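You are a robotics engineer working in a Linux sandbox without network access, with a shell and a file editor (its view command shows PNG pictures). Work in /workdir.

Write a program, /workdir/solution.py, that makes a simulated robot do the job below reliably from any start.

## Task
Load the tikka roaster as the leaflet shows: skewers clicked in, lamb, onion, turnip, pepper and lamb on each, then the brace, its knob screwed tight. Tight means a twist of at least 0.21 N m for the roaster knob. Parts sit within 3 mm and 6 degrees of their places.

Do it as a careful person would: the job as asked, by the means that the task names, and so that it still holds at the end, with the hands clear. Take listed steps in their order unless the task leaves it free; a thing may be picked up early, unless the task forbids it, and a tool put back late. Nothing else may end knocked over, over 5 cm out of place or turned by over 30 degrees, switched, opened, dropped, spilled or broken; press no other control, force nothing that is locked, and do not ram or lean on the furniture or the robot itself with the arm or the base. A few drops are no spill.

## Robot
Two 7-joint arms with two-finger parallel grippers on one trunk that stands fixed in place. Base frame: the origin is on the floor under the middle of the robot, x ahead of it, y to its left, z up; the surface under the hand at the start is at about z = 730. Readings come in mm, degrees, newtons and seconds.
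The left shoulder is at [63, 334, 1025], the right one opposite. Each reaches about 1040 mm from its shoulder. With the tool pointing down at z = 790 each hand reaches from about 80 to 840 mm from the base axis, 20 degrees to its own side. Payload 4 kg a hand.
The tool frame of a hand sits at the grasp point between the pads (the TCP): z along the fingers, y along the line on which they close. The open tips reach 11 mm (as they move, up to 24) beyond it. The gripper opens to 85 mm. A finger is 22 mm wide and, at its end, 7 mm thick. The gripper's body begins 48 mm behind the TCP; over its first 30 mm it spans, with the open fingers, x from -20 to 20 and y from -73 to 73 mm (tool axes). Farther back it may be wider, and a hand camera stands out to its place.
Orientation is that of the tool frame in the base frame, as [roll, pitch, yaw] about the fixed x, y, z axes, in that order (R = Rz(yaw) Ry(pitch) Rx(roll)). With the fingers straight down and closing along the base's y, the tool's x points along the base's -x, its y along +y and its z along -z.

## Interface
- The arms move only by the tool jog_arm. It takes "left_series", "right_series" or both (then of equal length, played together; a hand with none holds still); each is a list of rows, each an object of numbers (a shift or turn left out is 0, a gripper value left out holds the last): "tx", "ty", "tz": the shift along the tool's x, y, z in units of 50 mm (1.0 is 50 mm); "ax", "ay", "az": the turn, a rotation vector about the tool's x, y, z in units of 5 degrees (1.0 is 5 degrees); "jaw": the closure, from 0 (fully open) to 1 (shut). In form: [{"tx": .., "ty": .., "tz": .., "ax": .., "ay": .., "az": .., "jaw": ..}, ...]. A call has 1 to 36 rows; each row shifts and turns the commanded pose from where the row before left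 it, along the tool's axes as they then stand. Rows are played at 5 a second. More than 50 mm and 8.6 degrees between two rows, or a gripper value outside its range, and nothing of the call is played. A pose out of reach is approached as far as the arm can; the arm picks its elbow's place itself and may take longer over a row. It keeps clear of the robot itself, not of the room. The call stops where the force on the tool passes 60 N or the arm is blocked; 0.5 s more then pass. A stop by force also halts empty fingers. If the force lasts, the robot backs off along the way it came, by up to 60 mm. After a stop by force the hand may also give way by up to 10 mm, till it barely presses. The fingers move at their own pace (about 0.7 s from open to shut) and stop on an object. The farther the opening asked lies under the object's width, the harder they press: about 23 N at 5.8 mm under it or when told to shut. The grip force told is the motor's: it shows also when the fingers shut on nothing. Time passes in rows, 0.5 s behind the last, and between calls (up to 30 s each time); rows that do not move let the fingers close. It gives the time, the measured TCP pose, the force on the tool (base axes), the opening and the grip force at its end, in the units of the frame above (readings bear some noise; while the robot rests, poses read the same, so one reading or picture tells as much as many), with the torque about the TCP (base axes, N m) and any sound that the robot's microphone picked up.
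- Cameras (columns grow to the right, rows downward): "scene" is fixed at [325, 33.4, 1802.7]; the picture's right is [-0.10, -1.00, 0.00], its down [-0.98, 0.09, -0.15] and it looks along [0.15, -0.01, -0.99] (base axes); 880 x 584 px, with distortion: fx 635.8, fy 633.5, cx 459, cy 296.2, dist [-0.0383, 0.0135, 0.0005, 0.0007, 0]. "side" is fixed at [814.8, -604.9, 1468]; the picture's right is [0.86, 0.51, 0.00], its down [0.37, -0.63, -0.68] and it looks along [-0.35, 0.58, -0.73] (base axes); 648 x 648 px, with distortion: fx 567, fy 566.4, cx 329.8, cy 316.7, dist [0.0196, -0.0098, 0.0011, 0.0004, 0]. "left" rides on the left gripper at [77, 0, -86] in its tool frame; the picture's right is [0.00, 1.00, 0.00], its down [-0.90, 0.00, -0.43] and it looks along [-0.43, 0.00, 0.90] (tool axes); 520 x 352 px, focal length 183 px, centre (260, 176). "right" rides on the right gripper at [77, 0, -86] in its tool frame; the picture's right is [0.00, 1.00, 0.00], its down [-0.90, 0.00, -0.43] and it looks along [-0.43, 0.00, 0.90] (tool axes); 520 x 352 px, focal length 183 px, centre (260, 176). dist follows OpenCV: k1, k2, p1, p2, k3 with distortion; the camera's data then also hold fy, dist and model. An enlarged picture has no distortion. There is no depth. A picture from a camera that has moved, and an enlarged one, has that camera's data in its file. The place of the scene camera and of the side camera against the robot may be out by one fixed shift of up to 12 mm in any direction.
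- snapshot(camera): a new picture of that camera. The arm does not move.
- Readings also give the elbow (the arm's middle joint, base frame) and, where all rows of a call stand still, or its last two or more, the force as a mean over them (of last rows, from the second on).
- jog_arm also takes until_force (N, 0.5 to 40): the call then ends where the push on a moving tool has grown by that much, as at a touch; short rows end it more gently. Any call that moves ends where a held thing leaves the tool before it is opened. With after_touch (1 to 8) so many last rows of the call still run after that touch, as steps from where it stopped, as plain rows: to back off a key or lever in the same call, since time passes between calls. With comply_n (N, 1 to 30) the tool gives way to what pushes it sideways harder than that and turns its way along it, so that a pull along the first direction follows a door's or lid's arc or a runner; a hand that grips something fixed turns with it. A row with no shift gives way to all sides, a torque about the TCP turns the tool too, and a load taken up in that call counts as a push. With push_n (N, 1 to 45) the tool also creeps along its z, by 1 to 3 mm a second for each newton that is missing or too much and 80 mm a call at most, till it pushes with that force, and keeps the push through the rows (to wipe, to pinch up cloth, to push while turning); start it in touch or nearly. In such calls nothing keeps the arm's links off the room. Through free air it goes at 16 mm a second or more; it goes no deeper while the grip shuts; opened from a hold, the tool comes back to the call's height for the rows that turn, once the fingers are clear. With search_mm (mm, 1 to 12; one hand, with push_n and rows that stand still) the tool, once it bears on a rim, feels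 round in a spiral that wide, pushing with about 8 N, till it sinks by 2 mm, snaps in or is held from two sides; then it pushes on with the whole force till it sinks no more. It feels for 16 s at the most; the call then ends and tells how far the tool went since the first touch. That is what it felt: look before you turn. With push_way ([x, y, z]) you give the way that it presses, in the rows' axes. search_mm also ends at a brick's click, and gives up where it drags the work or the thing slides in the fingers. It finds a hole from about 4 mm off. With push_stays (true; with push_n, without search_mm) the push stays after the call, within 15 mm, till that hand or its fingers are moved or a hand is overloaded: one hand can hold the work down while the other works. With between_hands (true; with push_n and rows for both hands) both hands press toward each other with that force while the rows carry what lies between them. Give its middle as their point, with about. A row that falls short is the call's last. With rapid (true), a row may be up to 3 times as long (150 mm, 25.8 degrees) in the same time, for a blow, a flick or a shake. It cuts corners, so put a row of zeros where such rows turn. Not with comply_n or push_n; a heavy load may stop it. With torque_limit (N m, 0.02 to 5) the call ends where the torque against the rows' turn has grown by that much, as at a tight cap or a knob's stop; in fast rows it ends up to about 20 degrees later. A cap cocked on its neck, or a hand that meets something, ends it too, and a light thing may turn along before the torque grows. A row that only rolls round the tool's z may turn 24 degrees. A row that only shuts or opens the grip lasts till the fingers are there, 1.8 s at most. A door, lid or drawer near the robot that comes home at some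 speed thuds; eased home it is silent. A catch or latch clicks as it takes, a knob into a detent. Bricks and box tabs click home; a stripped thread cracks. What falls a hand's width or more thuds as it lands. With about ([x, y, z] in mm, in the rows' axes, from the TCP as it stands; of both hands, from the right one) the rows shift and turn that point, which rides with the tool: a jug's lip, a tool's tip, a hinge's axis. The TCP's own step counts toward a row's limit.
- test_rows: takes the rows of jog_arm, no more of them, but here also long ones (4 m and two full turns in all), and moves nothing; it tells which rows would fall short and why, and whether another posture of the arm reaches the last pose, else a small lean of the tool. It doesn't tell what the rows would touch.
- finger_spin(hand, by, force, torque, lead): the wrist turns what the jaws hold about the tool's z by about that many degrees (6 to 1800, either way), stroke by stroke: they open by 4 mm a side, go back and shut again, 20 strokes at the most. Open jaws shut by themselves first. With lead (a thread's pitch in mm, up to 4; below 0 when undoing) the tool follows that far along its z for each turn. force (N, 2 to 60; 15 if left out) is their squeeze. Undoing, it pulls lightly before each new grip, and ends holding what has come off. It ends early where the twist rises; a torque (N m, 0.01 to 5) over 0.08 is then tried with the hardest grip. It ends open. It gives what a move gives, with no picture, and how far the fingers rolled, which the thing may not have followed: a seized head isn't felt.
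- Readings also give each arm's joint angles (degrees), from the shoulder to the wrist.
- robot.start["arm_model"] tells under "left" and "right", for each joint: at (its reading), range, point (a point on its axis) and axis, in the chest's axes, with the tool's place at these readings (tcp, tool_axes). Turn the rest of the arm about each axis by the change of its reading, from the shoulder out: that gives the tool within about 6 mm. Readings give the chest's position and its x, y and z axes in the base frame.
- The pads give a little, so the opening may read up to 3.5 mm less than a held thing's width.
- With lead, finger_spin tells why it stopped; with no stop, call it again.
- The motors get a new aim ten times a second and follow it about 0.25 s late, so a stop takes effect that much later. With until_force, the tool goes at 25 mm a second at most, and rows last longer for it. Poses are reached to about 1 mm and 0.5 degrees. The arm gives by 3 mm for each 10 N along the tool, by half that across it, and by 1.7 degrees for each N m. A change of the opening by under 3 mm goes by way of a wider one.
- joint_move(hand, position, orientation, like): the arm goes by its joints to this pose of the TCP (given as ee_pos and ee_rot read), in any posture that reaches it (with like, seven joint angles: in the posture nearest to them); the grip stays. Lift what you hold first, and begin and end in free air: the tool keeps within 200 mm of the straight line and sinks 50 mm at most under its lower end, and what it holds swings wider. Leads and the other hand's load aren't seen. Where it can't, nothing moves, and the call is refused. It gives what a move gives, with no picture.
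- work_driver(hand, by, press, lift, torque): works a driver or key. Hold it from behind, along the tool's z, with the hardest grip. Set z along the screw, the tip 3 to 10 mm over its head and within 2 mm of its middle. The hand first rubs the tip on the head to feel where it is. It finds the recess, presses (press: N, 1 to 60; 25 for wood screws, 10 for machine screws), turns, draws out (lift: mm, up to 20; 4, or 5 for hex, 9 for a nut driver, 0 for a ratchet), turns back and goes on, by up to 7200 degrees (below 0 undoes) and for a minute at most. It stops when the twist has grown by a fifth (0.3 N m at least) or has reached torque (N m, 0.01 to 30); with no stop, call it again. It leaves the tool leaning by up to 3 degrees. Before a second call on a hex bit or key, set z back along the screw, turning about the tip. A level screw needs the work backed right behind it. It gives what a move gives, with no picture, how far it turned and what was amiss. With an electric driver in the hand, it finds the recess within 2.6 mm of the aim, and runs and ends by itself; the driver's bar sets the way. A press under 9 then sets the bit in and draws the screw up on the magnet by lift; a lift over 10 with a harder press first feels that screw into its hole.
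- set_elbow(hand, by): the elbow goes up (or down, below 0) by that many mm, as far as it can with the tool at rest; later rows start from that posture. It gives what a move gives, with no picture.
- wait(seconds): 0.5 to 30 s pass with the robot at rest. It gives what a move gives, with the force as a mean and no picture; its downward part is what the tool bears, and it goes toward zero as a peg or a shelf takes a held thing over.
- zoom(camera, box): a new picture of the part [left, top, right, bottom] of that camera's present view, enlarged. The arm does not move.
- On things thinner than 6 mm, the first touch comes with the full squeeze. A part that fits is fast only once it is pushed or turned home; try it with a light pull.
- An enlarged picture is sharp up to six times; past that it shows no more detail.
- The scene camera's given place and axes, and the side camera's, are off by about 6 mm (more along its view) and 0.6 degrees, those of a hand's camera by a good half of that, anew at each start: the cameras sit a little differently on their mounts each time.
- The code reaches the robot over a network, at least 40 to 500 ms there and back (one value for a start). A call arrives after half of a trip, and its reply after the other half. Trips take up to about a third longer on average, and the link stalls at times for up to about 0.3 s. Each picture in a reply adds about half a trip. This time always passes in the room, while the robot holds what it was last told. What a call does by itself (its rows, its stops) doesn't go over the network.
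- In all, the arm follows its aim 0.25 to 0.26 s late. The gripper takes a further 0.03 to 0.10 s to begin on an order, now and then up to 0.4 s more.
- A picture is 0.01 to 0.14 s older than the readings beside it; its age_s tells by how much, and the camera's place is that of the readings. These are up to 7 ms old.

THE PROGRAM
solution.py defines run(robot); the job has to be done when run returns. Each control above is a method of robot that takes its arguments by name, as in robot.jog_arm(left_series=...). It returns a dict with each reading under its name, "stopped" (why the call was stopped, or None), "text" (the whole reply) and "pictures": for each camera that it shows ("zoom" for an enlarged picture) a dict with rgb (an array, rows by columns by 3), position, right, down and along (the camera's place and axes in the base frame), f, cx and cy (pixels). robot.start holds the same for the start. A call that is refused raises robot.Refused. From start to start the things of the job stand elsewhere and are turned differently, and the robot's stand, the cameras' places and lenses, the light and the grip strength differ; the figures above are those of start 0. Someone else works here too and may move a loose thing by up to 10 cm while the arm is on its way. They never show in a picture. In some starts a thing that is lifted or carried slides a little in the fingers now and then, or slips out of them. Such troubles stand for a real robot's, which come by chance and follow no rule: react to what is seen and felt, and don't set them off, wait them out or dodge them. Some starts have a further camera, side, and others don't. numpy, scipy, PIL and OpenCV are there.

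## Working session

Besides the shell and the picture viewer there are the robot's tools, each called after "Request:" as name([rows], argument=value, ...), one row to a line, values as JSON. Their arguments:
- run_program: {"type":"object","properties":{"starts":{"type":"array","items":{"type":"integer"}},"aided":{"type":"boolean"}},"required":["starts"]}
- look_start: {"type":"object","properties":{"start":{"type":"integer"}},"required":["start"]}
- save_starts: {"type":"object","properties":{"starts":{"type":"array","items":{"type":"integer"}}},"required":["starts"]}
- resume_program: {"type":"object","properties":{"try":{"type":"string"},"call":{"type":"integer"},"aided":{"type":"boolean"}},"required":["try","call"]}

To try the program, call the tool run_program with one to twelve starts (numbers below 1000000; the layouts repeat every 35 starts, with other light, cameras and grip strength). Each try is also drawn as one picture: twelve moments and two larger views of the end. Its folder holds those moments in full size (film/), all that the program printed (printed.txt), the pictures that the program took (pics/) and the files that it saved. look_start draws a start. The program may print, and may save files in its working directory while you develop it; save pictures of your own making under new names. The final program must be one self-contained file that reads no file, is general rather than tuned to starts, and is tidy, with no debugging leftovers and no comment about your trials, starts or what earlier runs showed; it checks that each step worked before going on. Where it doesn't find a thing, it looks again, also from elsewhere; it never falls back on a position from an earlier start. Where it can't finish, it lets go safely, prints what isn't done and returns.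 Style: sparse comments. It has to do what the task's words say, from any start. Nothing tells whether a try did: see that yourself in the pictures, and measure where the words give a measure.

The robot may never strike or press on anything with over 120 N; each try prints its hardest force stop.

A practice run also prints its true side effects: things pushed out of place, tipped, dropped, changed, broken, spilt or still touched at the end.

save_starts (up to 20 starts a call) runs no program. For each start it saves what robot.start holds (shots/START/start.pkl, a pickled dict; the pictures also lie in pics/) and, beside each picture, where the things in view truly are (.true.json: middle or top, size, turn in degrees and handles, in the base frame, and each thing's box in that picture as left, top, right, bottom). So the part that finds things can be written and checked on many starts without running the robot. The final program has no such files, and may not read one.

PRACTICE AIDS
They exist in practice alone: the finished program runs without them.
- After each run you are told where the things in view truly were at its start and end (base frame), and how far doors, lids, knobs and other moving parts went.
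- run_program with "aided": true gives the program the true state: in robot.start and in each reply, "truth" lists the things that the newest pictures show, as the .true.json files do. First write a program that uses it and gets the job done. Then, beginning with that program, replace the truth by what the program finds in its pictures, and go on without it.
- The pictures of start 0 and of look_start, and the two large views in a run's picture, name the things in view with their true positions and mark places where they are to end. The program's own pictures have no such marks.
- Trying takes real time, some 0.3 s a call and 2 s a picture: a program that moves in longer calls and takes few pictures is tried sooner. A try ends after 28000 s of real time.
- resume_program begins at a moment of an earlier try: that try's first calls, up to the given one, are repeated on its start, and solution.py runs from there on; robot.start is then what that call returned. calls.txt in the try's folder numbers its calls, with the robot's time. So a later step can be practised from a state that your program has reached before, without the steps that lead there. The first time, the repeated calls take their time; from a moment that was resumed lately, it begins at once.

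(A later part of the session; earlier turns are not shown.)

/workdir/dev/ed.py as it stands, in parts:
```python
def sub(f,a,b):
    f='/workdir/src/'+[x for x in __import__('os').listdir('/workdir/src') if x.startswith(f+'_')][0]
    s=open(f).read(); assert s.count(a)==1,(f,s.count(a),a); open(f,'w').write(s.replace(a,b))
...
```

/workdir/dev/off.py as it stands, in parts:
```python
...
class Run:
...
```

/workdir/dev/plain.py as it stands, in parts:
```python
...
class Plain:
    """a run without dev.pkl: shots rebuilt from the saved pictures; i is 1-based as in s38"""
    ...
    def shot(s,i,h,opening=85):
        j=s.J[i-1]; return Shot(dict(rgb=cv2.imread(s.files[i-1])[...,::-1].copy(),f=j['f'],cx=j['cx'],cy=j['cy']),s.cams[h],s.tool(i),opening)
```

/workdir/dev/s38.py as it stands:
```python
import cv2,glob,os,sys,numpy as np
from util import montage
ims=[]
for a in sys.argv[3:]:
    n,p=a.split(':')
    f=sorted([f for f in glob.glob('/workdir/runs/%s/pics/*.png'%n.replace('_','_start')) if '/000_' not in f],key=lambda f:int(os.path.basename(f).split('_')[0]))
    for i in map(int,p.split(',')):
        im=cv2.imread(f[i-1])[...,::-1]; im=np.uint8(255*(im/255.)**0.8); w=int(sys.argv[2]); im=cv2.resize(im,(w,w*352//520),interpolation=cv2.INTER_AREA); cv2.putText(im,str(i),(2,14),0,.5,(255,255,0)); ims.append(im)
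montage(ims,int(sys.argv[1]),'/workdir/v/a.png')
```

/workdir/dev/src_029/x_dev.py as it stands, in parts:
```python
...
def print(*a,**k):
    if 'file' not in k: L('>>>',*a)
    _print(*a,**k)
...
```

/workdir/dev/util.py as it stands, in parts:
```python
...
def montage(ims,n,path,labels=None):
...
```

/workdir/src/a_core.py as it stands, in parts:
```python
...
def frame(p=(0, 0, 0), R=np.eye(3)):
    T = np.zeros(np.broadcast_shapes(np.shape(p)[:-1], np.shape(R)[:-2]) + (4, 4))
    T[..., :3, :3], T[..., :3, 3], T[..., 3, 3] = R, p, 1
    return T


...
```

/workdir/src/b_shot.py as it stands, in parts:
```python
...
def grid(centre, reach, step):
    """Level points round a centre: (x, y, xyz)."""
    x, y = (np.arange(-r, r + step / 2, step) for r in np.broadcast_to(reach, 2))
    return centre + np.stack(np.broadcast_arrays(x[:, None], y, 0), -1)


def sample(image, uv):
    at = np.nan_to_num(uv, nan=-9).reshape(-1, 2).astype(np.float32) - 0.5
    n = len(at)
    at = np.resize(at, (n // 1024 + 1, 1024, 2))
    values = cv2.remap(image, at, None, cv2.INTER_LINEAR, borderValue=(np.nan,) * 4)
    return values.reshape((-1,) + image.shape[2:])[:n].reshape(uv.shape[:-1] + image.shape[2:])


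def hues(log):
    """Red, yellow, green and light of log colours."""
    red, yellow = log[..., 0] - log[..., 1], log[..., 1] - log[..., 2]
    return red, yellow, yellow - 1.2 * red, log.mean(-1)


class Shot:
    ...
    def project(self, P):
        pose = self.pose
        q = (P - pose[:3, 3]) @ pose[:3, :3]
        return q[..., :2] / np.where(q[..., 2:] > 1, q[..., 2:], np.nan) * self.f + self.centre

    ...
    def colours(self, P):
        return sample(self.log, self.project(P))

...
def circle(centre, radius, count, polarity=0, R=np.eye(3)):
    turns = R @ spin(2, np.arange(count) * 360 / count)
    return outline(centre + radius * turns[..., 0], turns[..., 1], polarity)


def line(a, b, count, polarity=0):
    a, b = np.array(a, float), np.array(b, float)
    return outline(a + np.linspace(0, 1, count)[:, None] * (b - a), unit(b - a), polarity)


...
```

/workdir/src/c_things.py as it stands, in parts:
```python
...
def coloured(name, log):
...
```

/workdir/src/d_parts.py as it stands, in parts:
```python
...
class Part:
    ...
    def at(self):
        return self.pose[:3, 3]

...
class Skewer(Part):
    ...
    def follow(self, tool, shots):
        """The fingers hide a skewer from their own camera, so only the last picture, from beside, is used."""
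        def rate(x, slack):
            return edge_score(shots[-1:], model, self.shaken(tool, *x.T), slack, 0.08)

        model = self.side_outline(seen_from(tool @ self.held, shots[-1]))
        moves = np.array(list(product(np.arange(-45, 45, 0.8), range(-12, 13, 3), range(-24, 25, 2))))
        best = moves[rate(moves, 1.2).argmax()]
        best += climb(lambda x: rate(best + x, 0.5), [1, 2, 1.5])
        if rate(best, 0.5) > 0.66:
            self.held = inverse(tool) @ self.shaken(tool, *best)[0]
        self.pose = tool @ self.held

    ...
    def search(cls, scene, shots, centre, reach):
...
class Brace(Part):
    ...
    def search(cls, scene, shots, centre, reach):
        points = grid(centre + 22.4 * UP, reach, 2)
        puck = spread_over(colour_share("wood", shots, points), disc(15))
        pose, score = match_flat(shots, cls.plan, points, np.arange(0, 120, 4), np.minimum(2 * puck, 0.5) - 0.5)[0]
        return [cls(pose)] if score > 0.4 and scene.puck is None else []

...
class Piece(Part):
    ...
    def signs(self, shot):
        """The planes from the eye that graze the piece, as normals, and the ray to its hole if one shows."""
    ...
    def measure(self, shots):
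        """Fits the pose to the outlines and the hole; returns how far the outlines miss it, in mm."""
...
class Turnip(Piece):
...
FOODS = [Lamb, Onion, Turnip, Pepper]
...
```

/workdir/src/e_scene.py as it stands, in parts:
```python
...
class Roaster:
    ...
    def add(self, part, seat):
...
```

View /workdir/v/a.png

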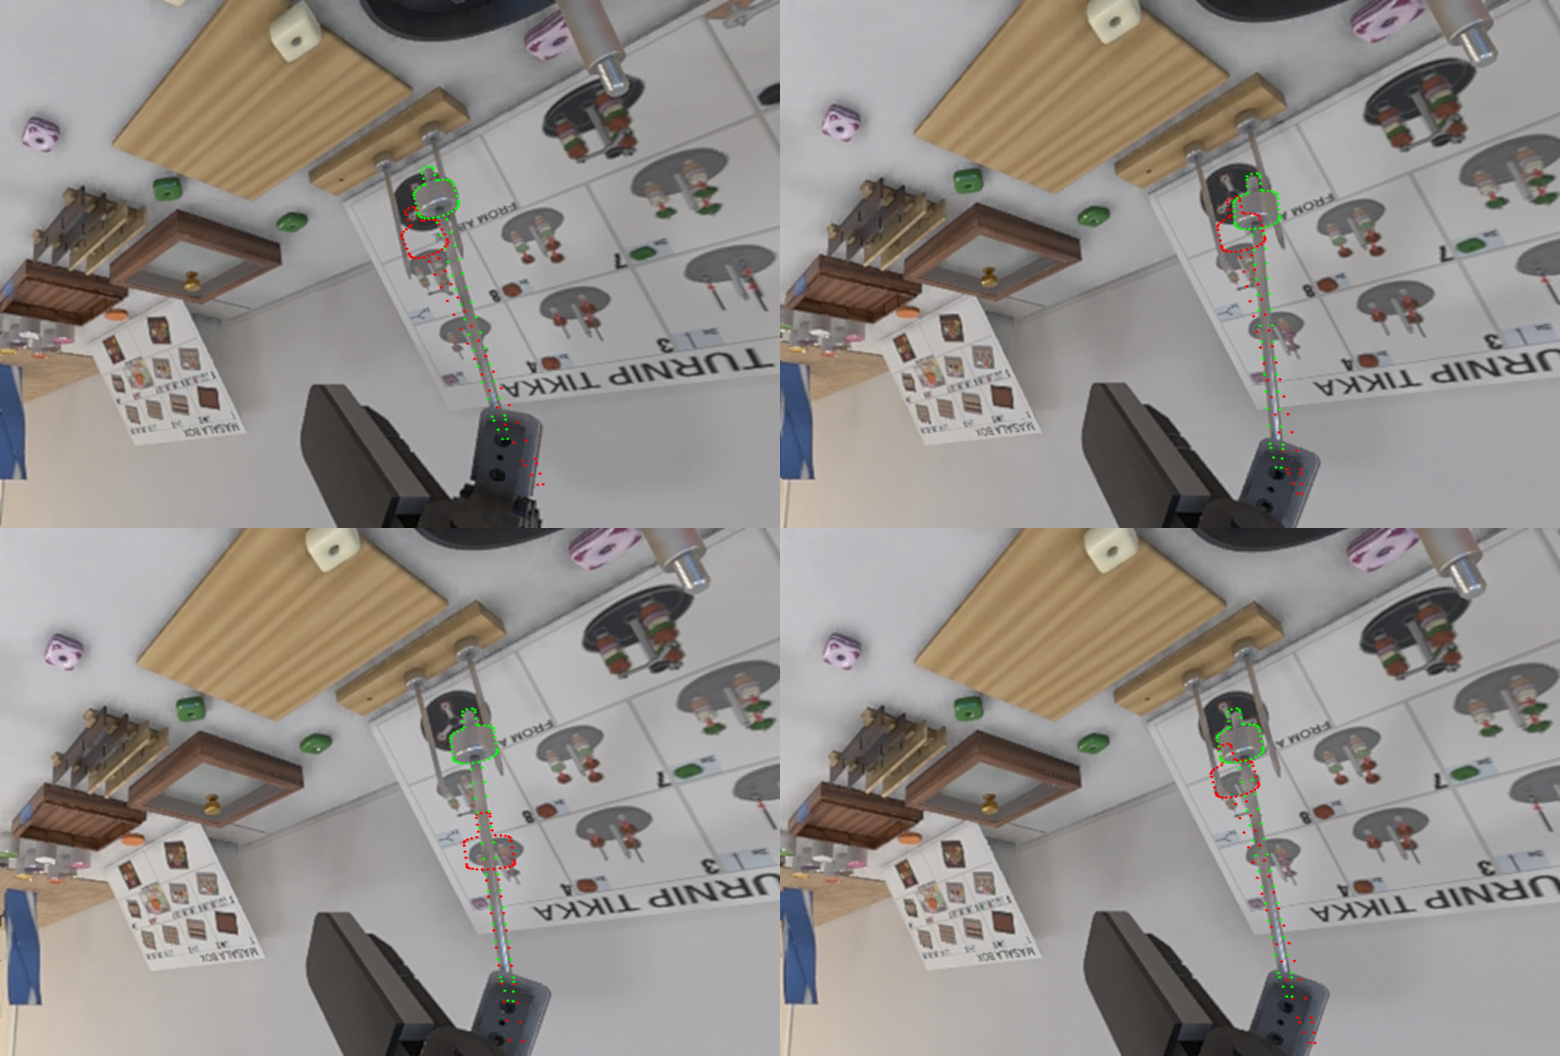

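```bash
cd /workdir/dev; cat ed.py; python - <<'EOF'
from ed import *
sub('d','range(-12, 13, 3), range(-24, 25, 2))','range(-12, 13, 3), range(-24, 49, 2))')
EOF
cat > t3.py <<'EOF'
from plain import *
r=Plain('029_1011'); sc=r.scene
for k in FOODS:
    print(k.kind,[(p.at.round(),round(p.doubt,2)) for p in sc.search(k,r.tiles)])
for i,j in enumerate(r.J,1):
    if 84<i<165: print(i,os.path.basename(r.files[i-1])[:-4],np.round(j['position']).astype(int),round(j['f']),end=' | ')
EOF
python t3.py
```

```text
def sub(f,a,b):
    f='/workdir/src/'+[x for x in __import__('os').listdir('/workdir/src') if x.startswith(f+'_')][0]
    s=open(f).read(); assert s.count(a)==1,(f,s.count(a),a); open(f,'w').write(s.replace(a,b))
def cut(f,a,b,new):
    """replace from the start of a up to (not including) b"""
    f='/workdir/src/'+[x for x in __import__('os').listdir('/workdir/src') if x.startswith(f+'_')][0]
    s=open(f).read(); assert s.count(a)==1,(f,s.count(a),a); i=s.index(a); j=len(s) if b is None else s.index(b,i+1); open(f,'w').write(s[:i]+new+s[j:])
lamb [(array([794., 400., 743.]), np.float64(0.13)), (array([800., 480., 743.]), np.float64(0.1)), (array([666., 522., 743.]), np.float64(0.13)), (array([406., 326., 743.]), np.float64(0.17)), (array([382., 264., 743.]), np.float64(0.31)), (array([306., 344., 743.]), np.float64(0.3))]
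onion [(array([ 560., -196.,  738.]), np.float64(0.35)), (array([524.,   4., 747.]), np.float64(0.18)), (array([ 374., -168.,  738.]), np.float64(0.36))]
turnip [(array([410., 130., 740.]), np.float64(0.18)), (array([732., 146., 740.]), np.float64(0.21)), (array([648., -78., 744.]), np.float64(0.41))]
pepper [(array([ 500., -126.,  746.]), np.float64(0.15)), (array([724.,  72., 738.]), np.float64(0.17)), (array([308., -36., 738.]), np.float64(0.3))]
85 340_zoom [ 340 -185  914] 700 | 86 348_zoom [ 572  252 1086] 512 | 87 350_zoom [ 572  252 1086] 445 | 88 352_zoom [ 600  114 1046] 403 | 89 363_zoom [ 571  251 1087] 447 | 90 365_zoom [ 435   52 1087] 806 | 91 367_left [ 383  105 1085] 183 | 92 368_zoom [ 383  105 1085] 816 | 93 371_zoom [380 104 915] 700 | 94 381_zoom [ 570  256 1086] 504 | 95 383_zoom [ 570  255 1086] 447 | 96 385_zoom [ 600  114 1047] 403 | 97 395_zoom [ 574  252 1085] 445 | 98 398_zoom [ 768  228 1086] 806 | 99 400_left [ 767  146 1085] 183 | 100 401_zoom [ 767  146 1085] 816 | 101 405_zoom [768 150 914] 695 | 102 414_zoom [ 525  170 1085] 501 | 103 416_zoom [ 525  170 1085] 445 | 104 418_zoom [ 631  266 1045] 400 | 105 428_zoom [ 524  172 1087] 447 | 106 431_zoom [ 621 -158 1087] 796 | 107 433_left [ 678 -100 1085] 183 | 108 434_zoom [ 678 -100 1085] 816 | 109 440_zoom [ 634 -180 1058] 302 | 110 443_zoom [ 439  -38 1081] 382 | 111 446_zoom [ 602  -84 1073] 328 | 112 450_zoom [ 583    1 1057] 300 | 113 452_zoom [ 727 -105 1087] 786 | 114 454_right [ 675  -49 1085] 183 | 115 455_zoom [ 675  -49 1085] 807 | 116 458_zoom [ 635 -178 1058] 301 | 117 461_zoom [ 457   16 1080] 381 | 118 464_zoom [ 603  -82 1074] 327 | 119 467_zoom [ 582    3 1057] 301 | 120 470_right [ 497 -211 1096] 183 | 121 471_zoom [ 497 -211 1096] 305 | 122 472_zoom [ 497 -211 1096] 305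 | 123 474_right [ 652 -210 1120] 183 | 124 475_zoom [ 652 -210 1120] 305 | 125 476_zoom [ 652 -210 1120] 305 | 126 483_left [ 497  190 1097] 183 | 127 484_zoom [ 497  190 1097] 305 | 128 485_zoom [ 497  190 1097] 305 | 129 488_left [ 654  190 1121] 183 | 130 489_zoom [ 654  190 1121] 305 | 131 490_zoom [ 654  190 1121] 305 | 132 495_zoom [ 602 -244 1067] 774 | 133 497_right [ 660 -187 1066] 183 | 134 498_zoom [ 660 -187 1066] 750 | 135 501_right [ 408 -101 1096] 183 | 136 502_zoom [ 408 -101 1096] 305 | 137 503_zoom [ 408 -101 1096] 305 | 138 507_right [ 564 -101 1121] 183 | 139 508_zoom [ 564 -101 1121] 305 | 140 509_zoom [ 564 -101 1121] 305 | 141 513_left [ 407  301 1097] 183 | 142 514_zoom [ 407  301 1097] 305 | 143 515_zoom [ 407  301 1097] 305 | 144 518_left [ 564  300 1121] 183 | 145 519_zoom [ 564  300 1121] 305 | 146 520_zoom [ 564  300 1121] 305 | 147 525_zoom [ 633 -178 1057] 300 | 148 528_zoom [ 437  -37 1081] 381 | 149 531_zoom [ 600  -83 1074] 330 | 150 534_zoom [ 580    3 1058] 302 | 151 538_right [ 517  -91 1096] 183 | 152 539_zoom [ 517  -91 1096] 305 | 153 540_zoom [ 517  -91 1096] 305 | 154 542_right [ 675  -89 1120] 183 | 155 543_zoom [ 675  -89 1121] 305 | 156 544_zoom [ 675  -89 1121] 305 | 157 549_left [ 517  310 1096] 183 | 158 550_zoom [ 517  310 1096] 305 | 159 551_zoom [ 517  310 1096] 305 | 160 554_left [ 674  310 1121] 183 | 161 555_zoom [ 674  310 1121] 305 | 162 556_zoom [ 674  310 1121] 305 | 163 561_zoom [ 686 -153 1089] 700 | 164 563_right [ 630  -97 1089] 183 | 
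```

```bash
cd /workdir/dev; python s38.py 4 400 029_1011:106,107,108,109,111,113,114,115,132,133,134,163,164,165,166,167
```

```text
(no output)
```

View /workdir/v/a.png

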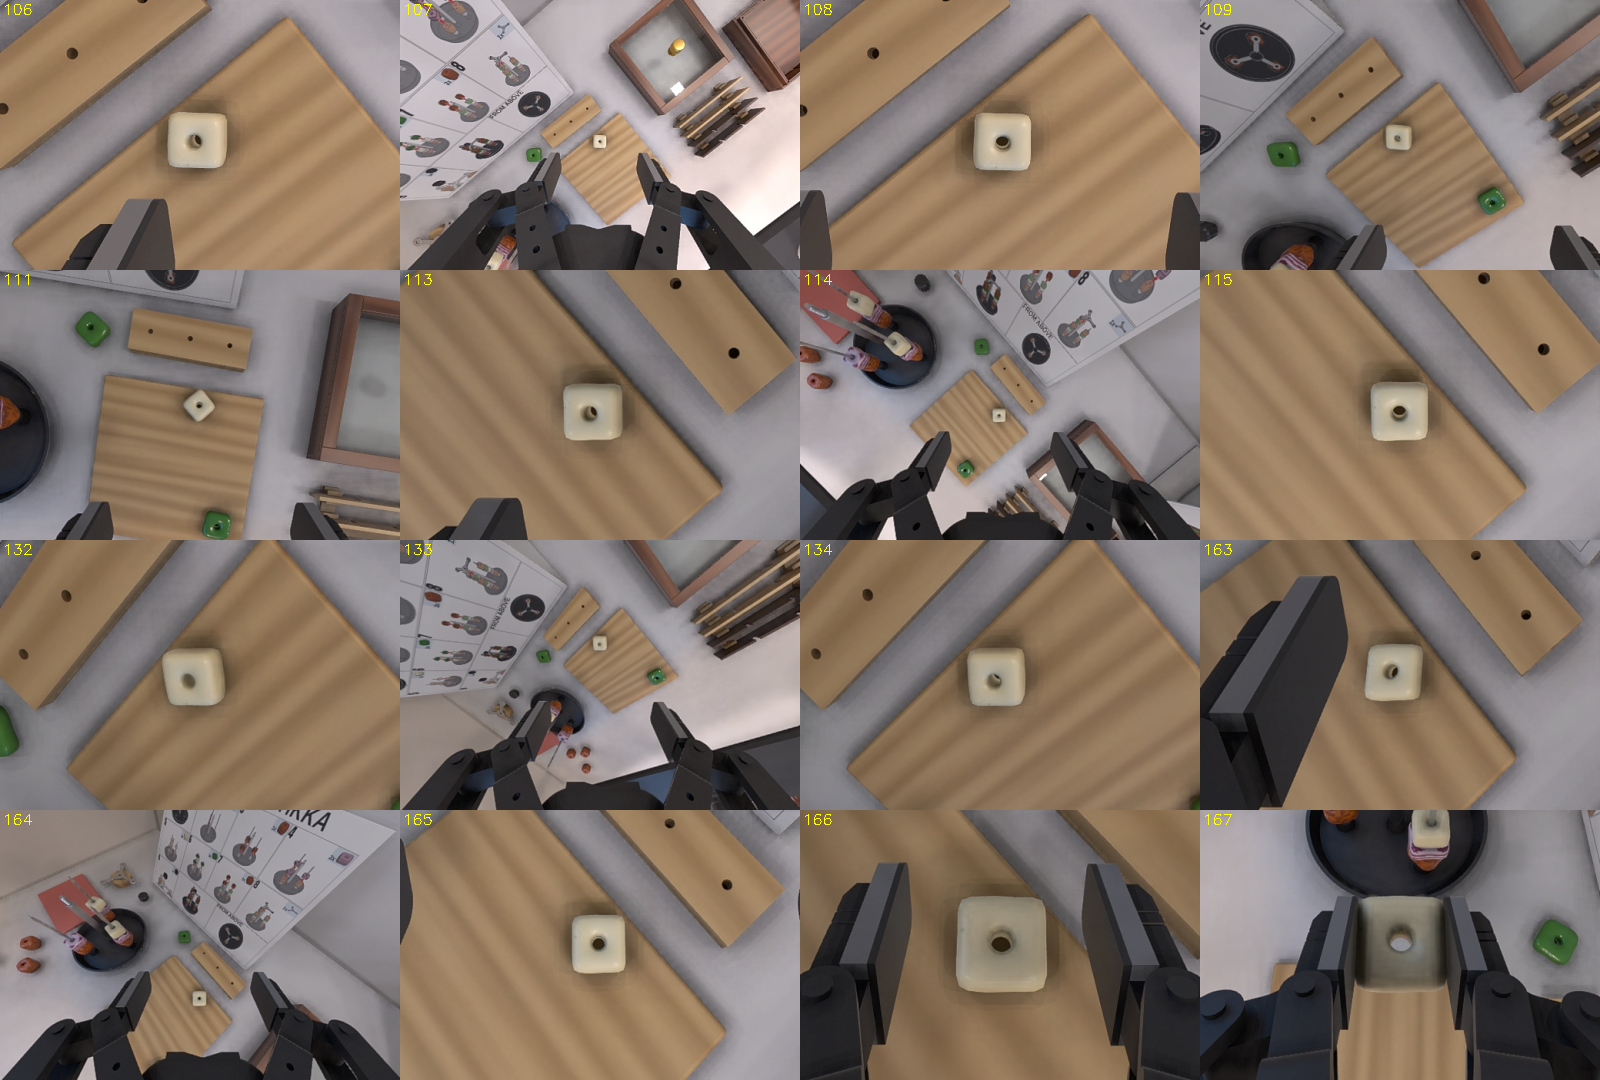

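```bash
cd /workdir/dev; cat > t3.py <<'EOF'
from plain import *
r=Plain('029_1011'); sc=r.scene
ims=[]
for h,a,b in (('l',106,108),('r',113,115),('r',132,134),('r',163,165)):
    sh=[r.shot(a,h,70),r.shot(b,h,70)]
    p=Turnip(frame([648,-78,744])); print(len(p.signs(sh[1])[0]),p.measure(sh),p.at)
    for s in sh:
        im=gam(s.rgb).copy(); im[coloured('turnip',s.log)]//=np.uint8([1,2,1]); ims.append(im)
        red,yel,gr,li=hues(s.colours(circle(np.array([646,-77,757.]),10,16)[:,:3])); print('   turnip',np.nanmedian([red,yel,gr,li],1),end=' ')
        red,yel,gr,li=hues(s.colours(circle(np.array([646,-77,739.]),27,16)[:,:3])); print('board',np.nanmedian([red,yel,gr,li],1),np.nanmin(red))
montage(ims,4,'/workdir/v/a.png')
EOF
python t3.py
```

```text
30 8.993318602505497 [647.53 -77.14 748.72]
   turnip [-0.04  0.07  0.11 -0.09] board [ 0.11  0.21  0.07 -0.67] -0.042378962
   turnip [-0.07  0.02  0.1  -0.11] board [ 0.1   0.17  0.06 -0.69] -0.0556525
30 7.805826388910653 [646.56 -79.06 743.  ]
   turnip [-0.09 -0.01  0.09  0.01] board [ 0.07  0.14  0.05 -0.52] -0.06445384
   turnip [-0.04  0.07  0.12  0.07] board [ 0.1   0.17  0.07 -0.46] -0.01957041
30 6.278808631458787 [647.3  -77.09 750.12]
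   turnip [0.01 0.15 0.14 0.02] board [ 0.16  0.3   0.11 -0.54] -0.0238446
   turnip [-0.07  0.02  0.1  -0.01] board [ 0.08  0.15  0.05 -0.6 ] -0.05326301
30 0.25831975962574916 [646.6  -77.13 749.65]
   turnip [0.02 0.17 0.15 0.  ] board [ 0.17  0.33  0.11 -0.56] -0.025611103
   turnip [0.01 0.16 0.15 0.09] board [ 0.17  0.32  0.11 -0.45] -0.02310419
```

View /workdir/v/a.png

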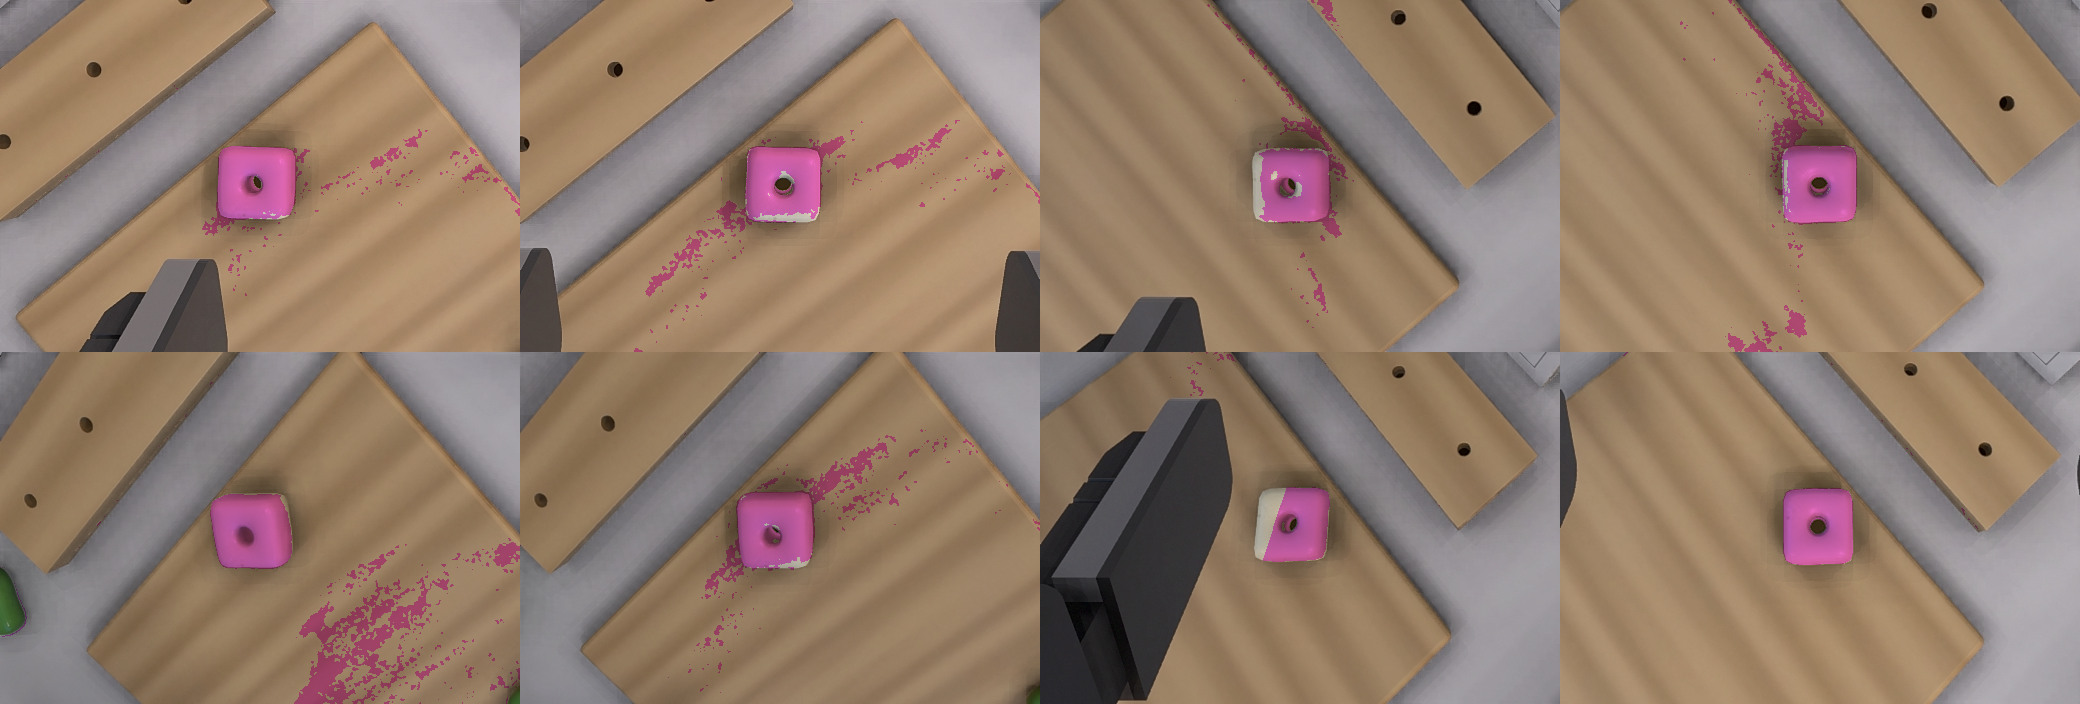

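```bash
cd /workdir/dev; sed -n 130,140p ../src/b_shot.py; grep -n "def mean_over" -A8 ../src/*.py; cat > t4.py <<'EOF'
from plain import *
import matplotlib
EOF
python -c "import matplotlib" 2>&1; cat > t4.py <<'EOF'
from plain import *
def raw(s): return cv2.GaussianBlur(np.log(s.rgb.astype(np.float32)+10),(0,0),2)-s.camera.white
def hist(s):
    red,yel,gr,li=hues(raw(s)[np.isfinite(s.log[...,0])]); ok=li>-1.1
    H=np.histogram2d(gr[ok],red[ok],bins=[120,160],range=[[-.3,.3],[-.4,.4]])[0][::-1]
    im=np.uint8(255*(H/H.max())**0.35); im=cv2.cvtColor(cv2.resize(im,(520,352),interpolation=cv2.INTER_NEAREST),cv2.COLOR_GRAY2RGB)
    cv2.line(im,(260,0),(260,352),(0,90,200)); cv2.line(im,(0,176),(520,176),(0,90,200))
    cv2.rectangle(im,(260-104,176-70),(260+104,176+70),(200,60,0)); return im
ims=[]
r=Plain('029_1011')
for h,a in (('l',108),('r',115),('r',165),('r',111)): s=r.shot(a,h,70); ims+=[gam(s.rgb),hist(s)]
r=Plain('029_1002')
for h,a in (('r',5),('r',21)): s=r.shot(a,h,70); ims+=[gam(s.rgb),hist(s)]
montage([cv2.resize(i,(390,264),interpolation=cv2.INTER_AREA) for i in ims],4,'/workdir/v/a.png')
EOF
python t4.py
```

```text
        """Takes the usual colour at these points for white."""
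        self.white = np.nanmedian([shot.colours(bare_points) for shot in shots[::3]], (0, 1, 2)).astype(np.float32)
        for shot in shots:
            shot.balance()


def outline(points, tangents, polarity=0):
    """Rows of point, tangent and edge polarity."""
    points, tangents = np.broadcast_arrays(points, tangents)
    return np.concatenate([points, tangents, np.full(points.shape[:-1] + (1,), polarity)], -1).reshape(-1, 7)

../src/b_shot.py:291:def mean_over(values, kernel, least=0.4):
../src/b_shot.py-292-    return spread_over(values, kernel) / np.maximum(spread_over(np.isfinite(values), kernel), least)
../src/b_shot.py-293-
../src/b_shot.py-294-
../src/b_shot.py-295-def disc(outer, inner=0.0):
../src/b_shot.py-296-    r = norm(grid(np.zeros(3), int(outer) + 1, 1), axis=-1)
../src/b_shot.py-297-    kernel = (r <= outer) & (r >= inner)
../src/b_shot.py-298-    return kernel / kernel.sum()
../src/b_shot.py-299-
Traceback (most recent call last):
  File "<string>", line 1, in <module>
    import matplotlib
ModuleNotFoundError: No module named 'matplotlib'
```

View /workdir/v/a.png

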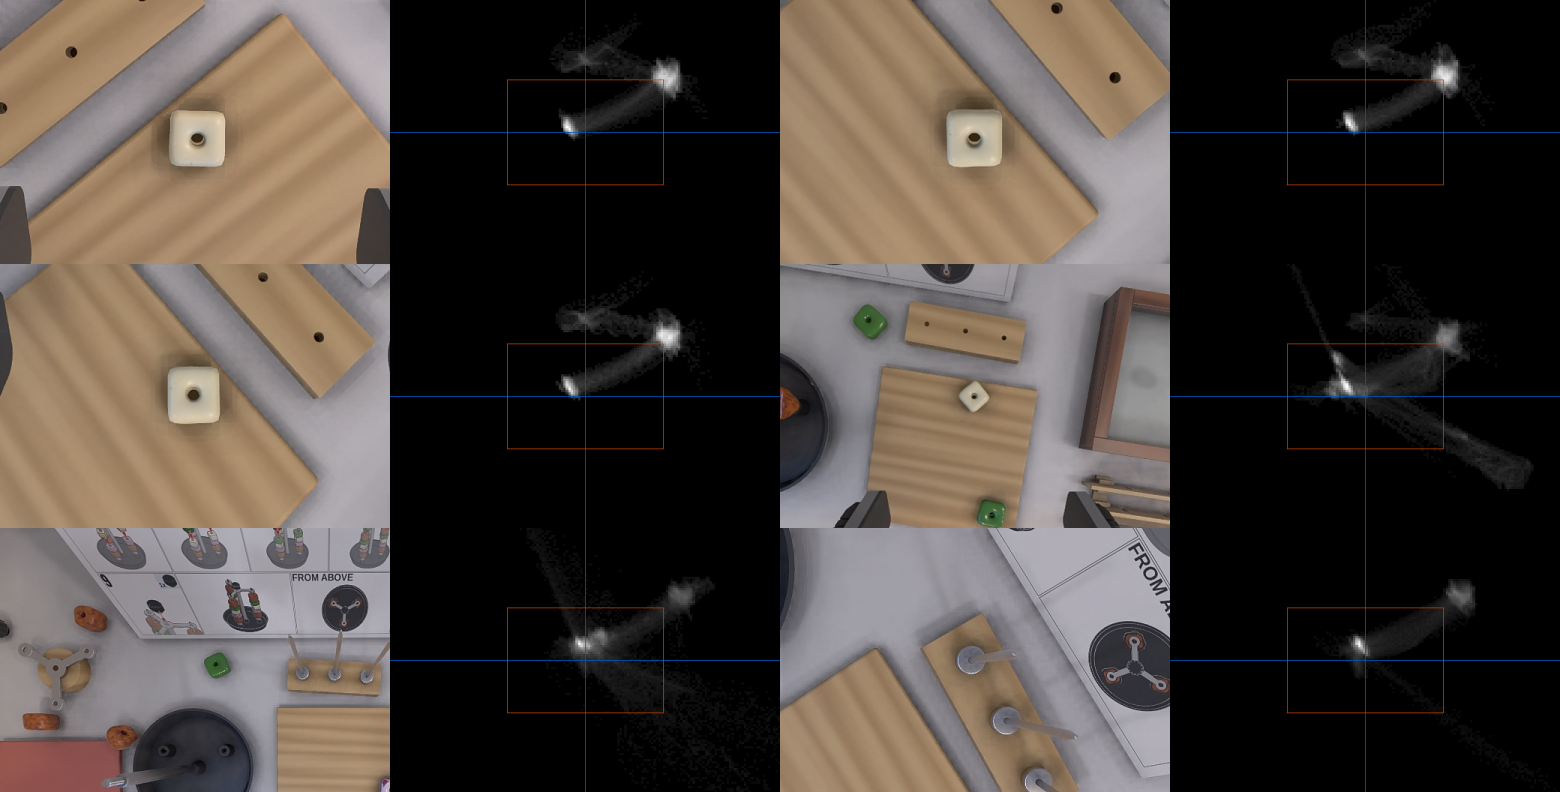

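```bash
cd /workdir/dev; ls ../runs | cut -d_ -f1 | uniq -c | tr '\n' ' '; cat > t5.py <<'EOF'
from off import *
H=0; n=0; seen=set()
for d in sorted(glob.glob('/workdir/runs/02[0-8]_*'))+sorted(glob.glob('/workdir/runs/030_*')):
    try: r=Run(d)
    except Exception: continue
    if r.name in seen: continue
    seen.add(r.name)
    for i in range(12):
        if i%3==0: continue
        s=r.shot(i,hide=False)
        raw=cv2.GaussianBlur(np.log(s.rgb.astype(np.float32)+10),(0,0),2)-s.camera.white
        P=grid(np.array([520,100,735.]),(250,400),3); v=sample(raw,s.project(P))[np.isfinite(s.colours(P)[...,0])]
        red,yel,gr,li=hues(v); ok=li>-1.1
        H=H+np.histogram2d(gr[ok],red[ok],bins=[120,160],range=[[-.3,.3],[-.4,.4]])[0][::-1]
    n+=1
print(n)
im=np.uint8(255*(H/H.max())**0.25); im=cv2.cvtColor(cv2.resize(im,(1040,780),interpolation=cv2.INTER_NEAREST),cv2.COLOR_GRAY2RGB)
px=lambda r,g:(int(520+r*1300),int(390-g*1300))
cv2.line(im,px(0,-1),px(0,1),(0,90,200)); cv2.line(im,px(-1,0),px(1,0),(0,90,200)); cv2.rectangle(im,px(-.16,.12),px(.16,-.12),(200,60,0))
for c in (.18,): cv2.line(im,px(c-.3,.3),px(c+.1,-.1),(0,200,0))
montage([im],1,'/workdir/v/a.png')
EOF
python t5.py
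```

```text
      1 003       1 004       1 005       1 006       1 007       1 008       1 009       1 010       1 011       1 012       4 013      12 014       4 015       2 016      12 017      12 018      12 019      12 020      12 021      12 022      12 023      12 024      12 025      12 026      12 027      12 028      12 029       3 030 56
```

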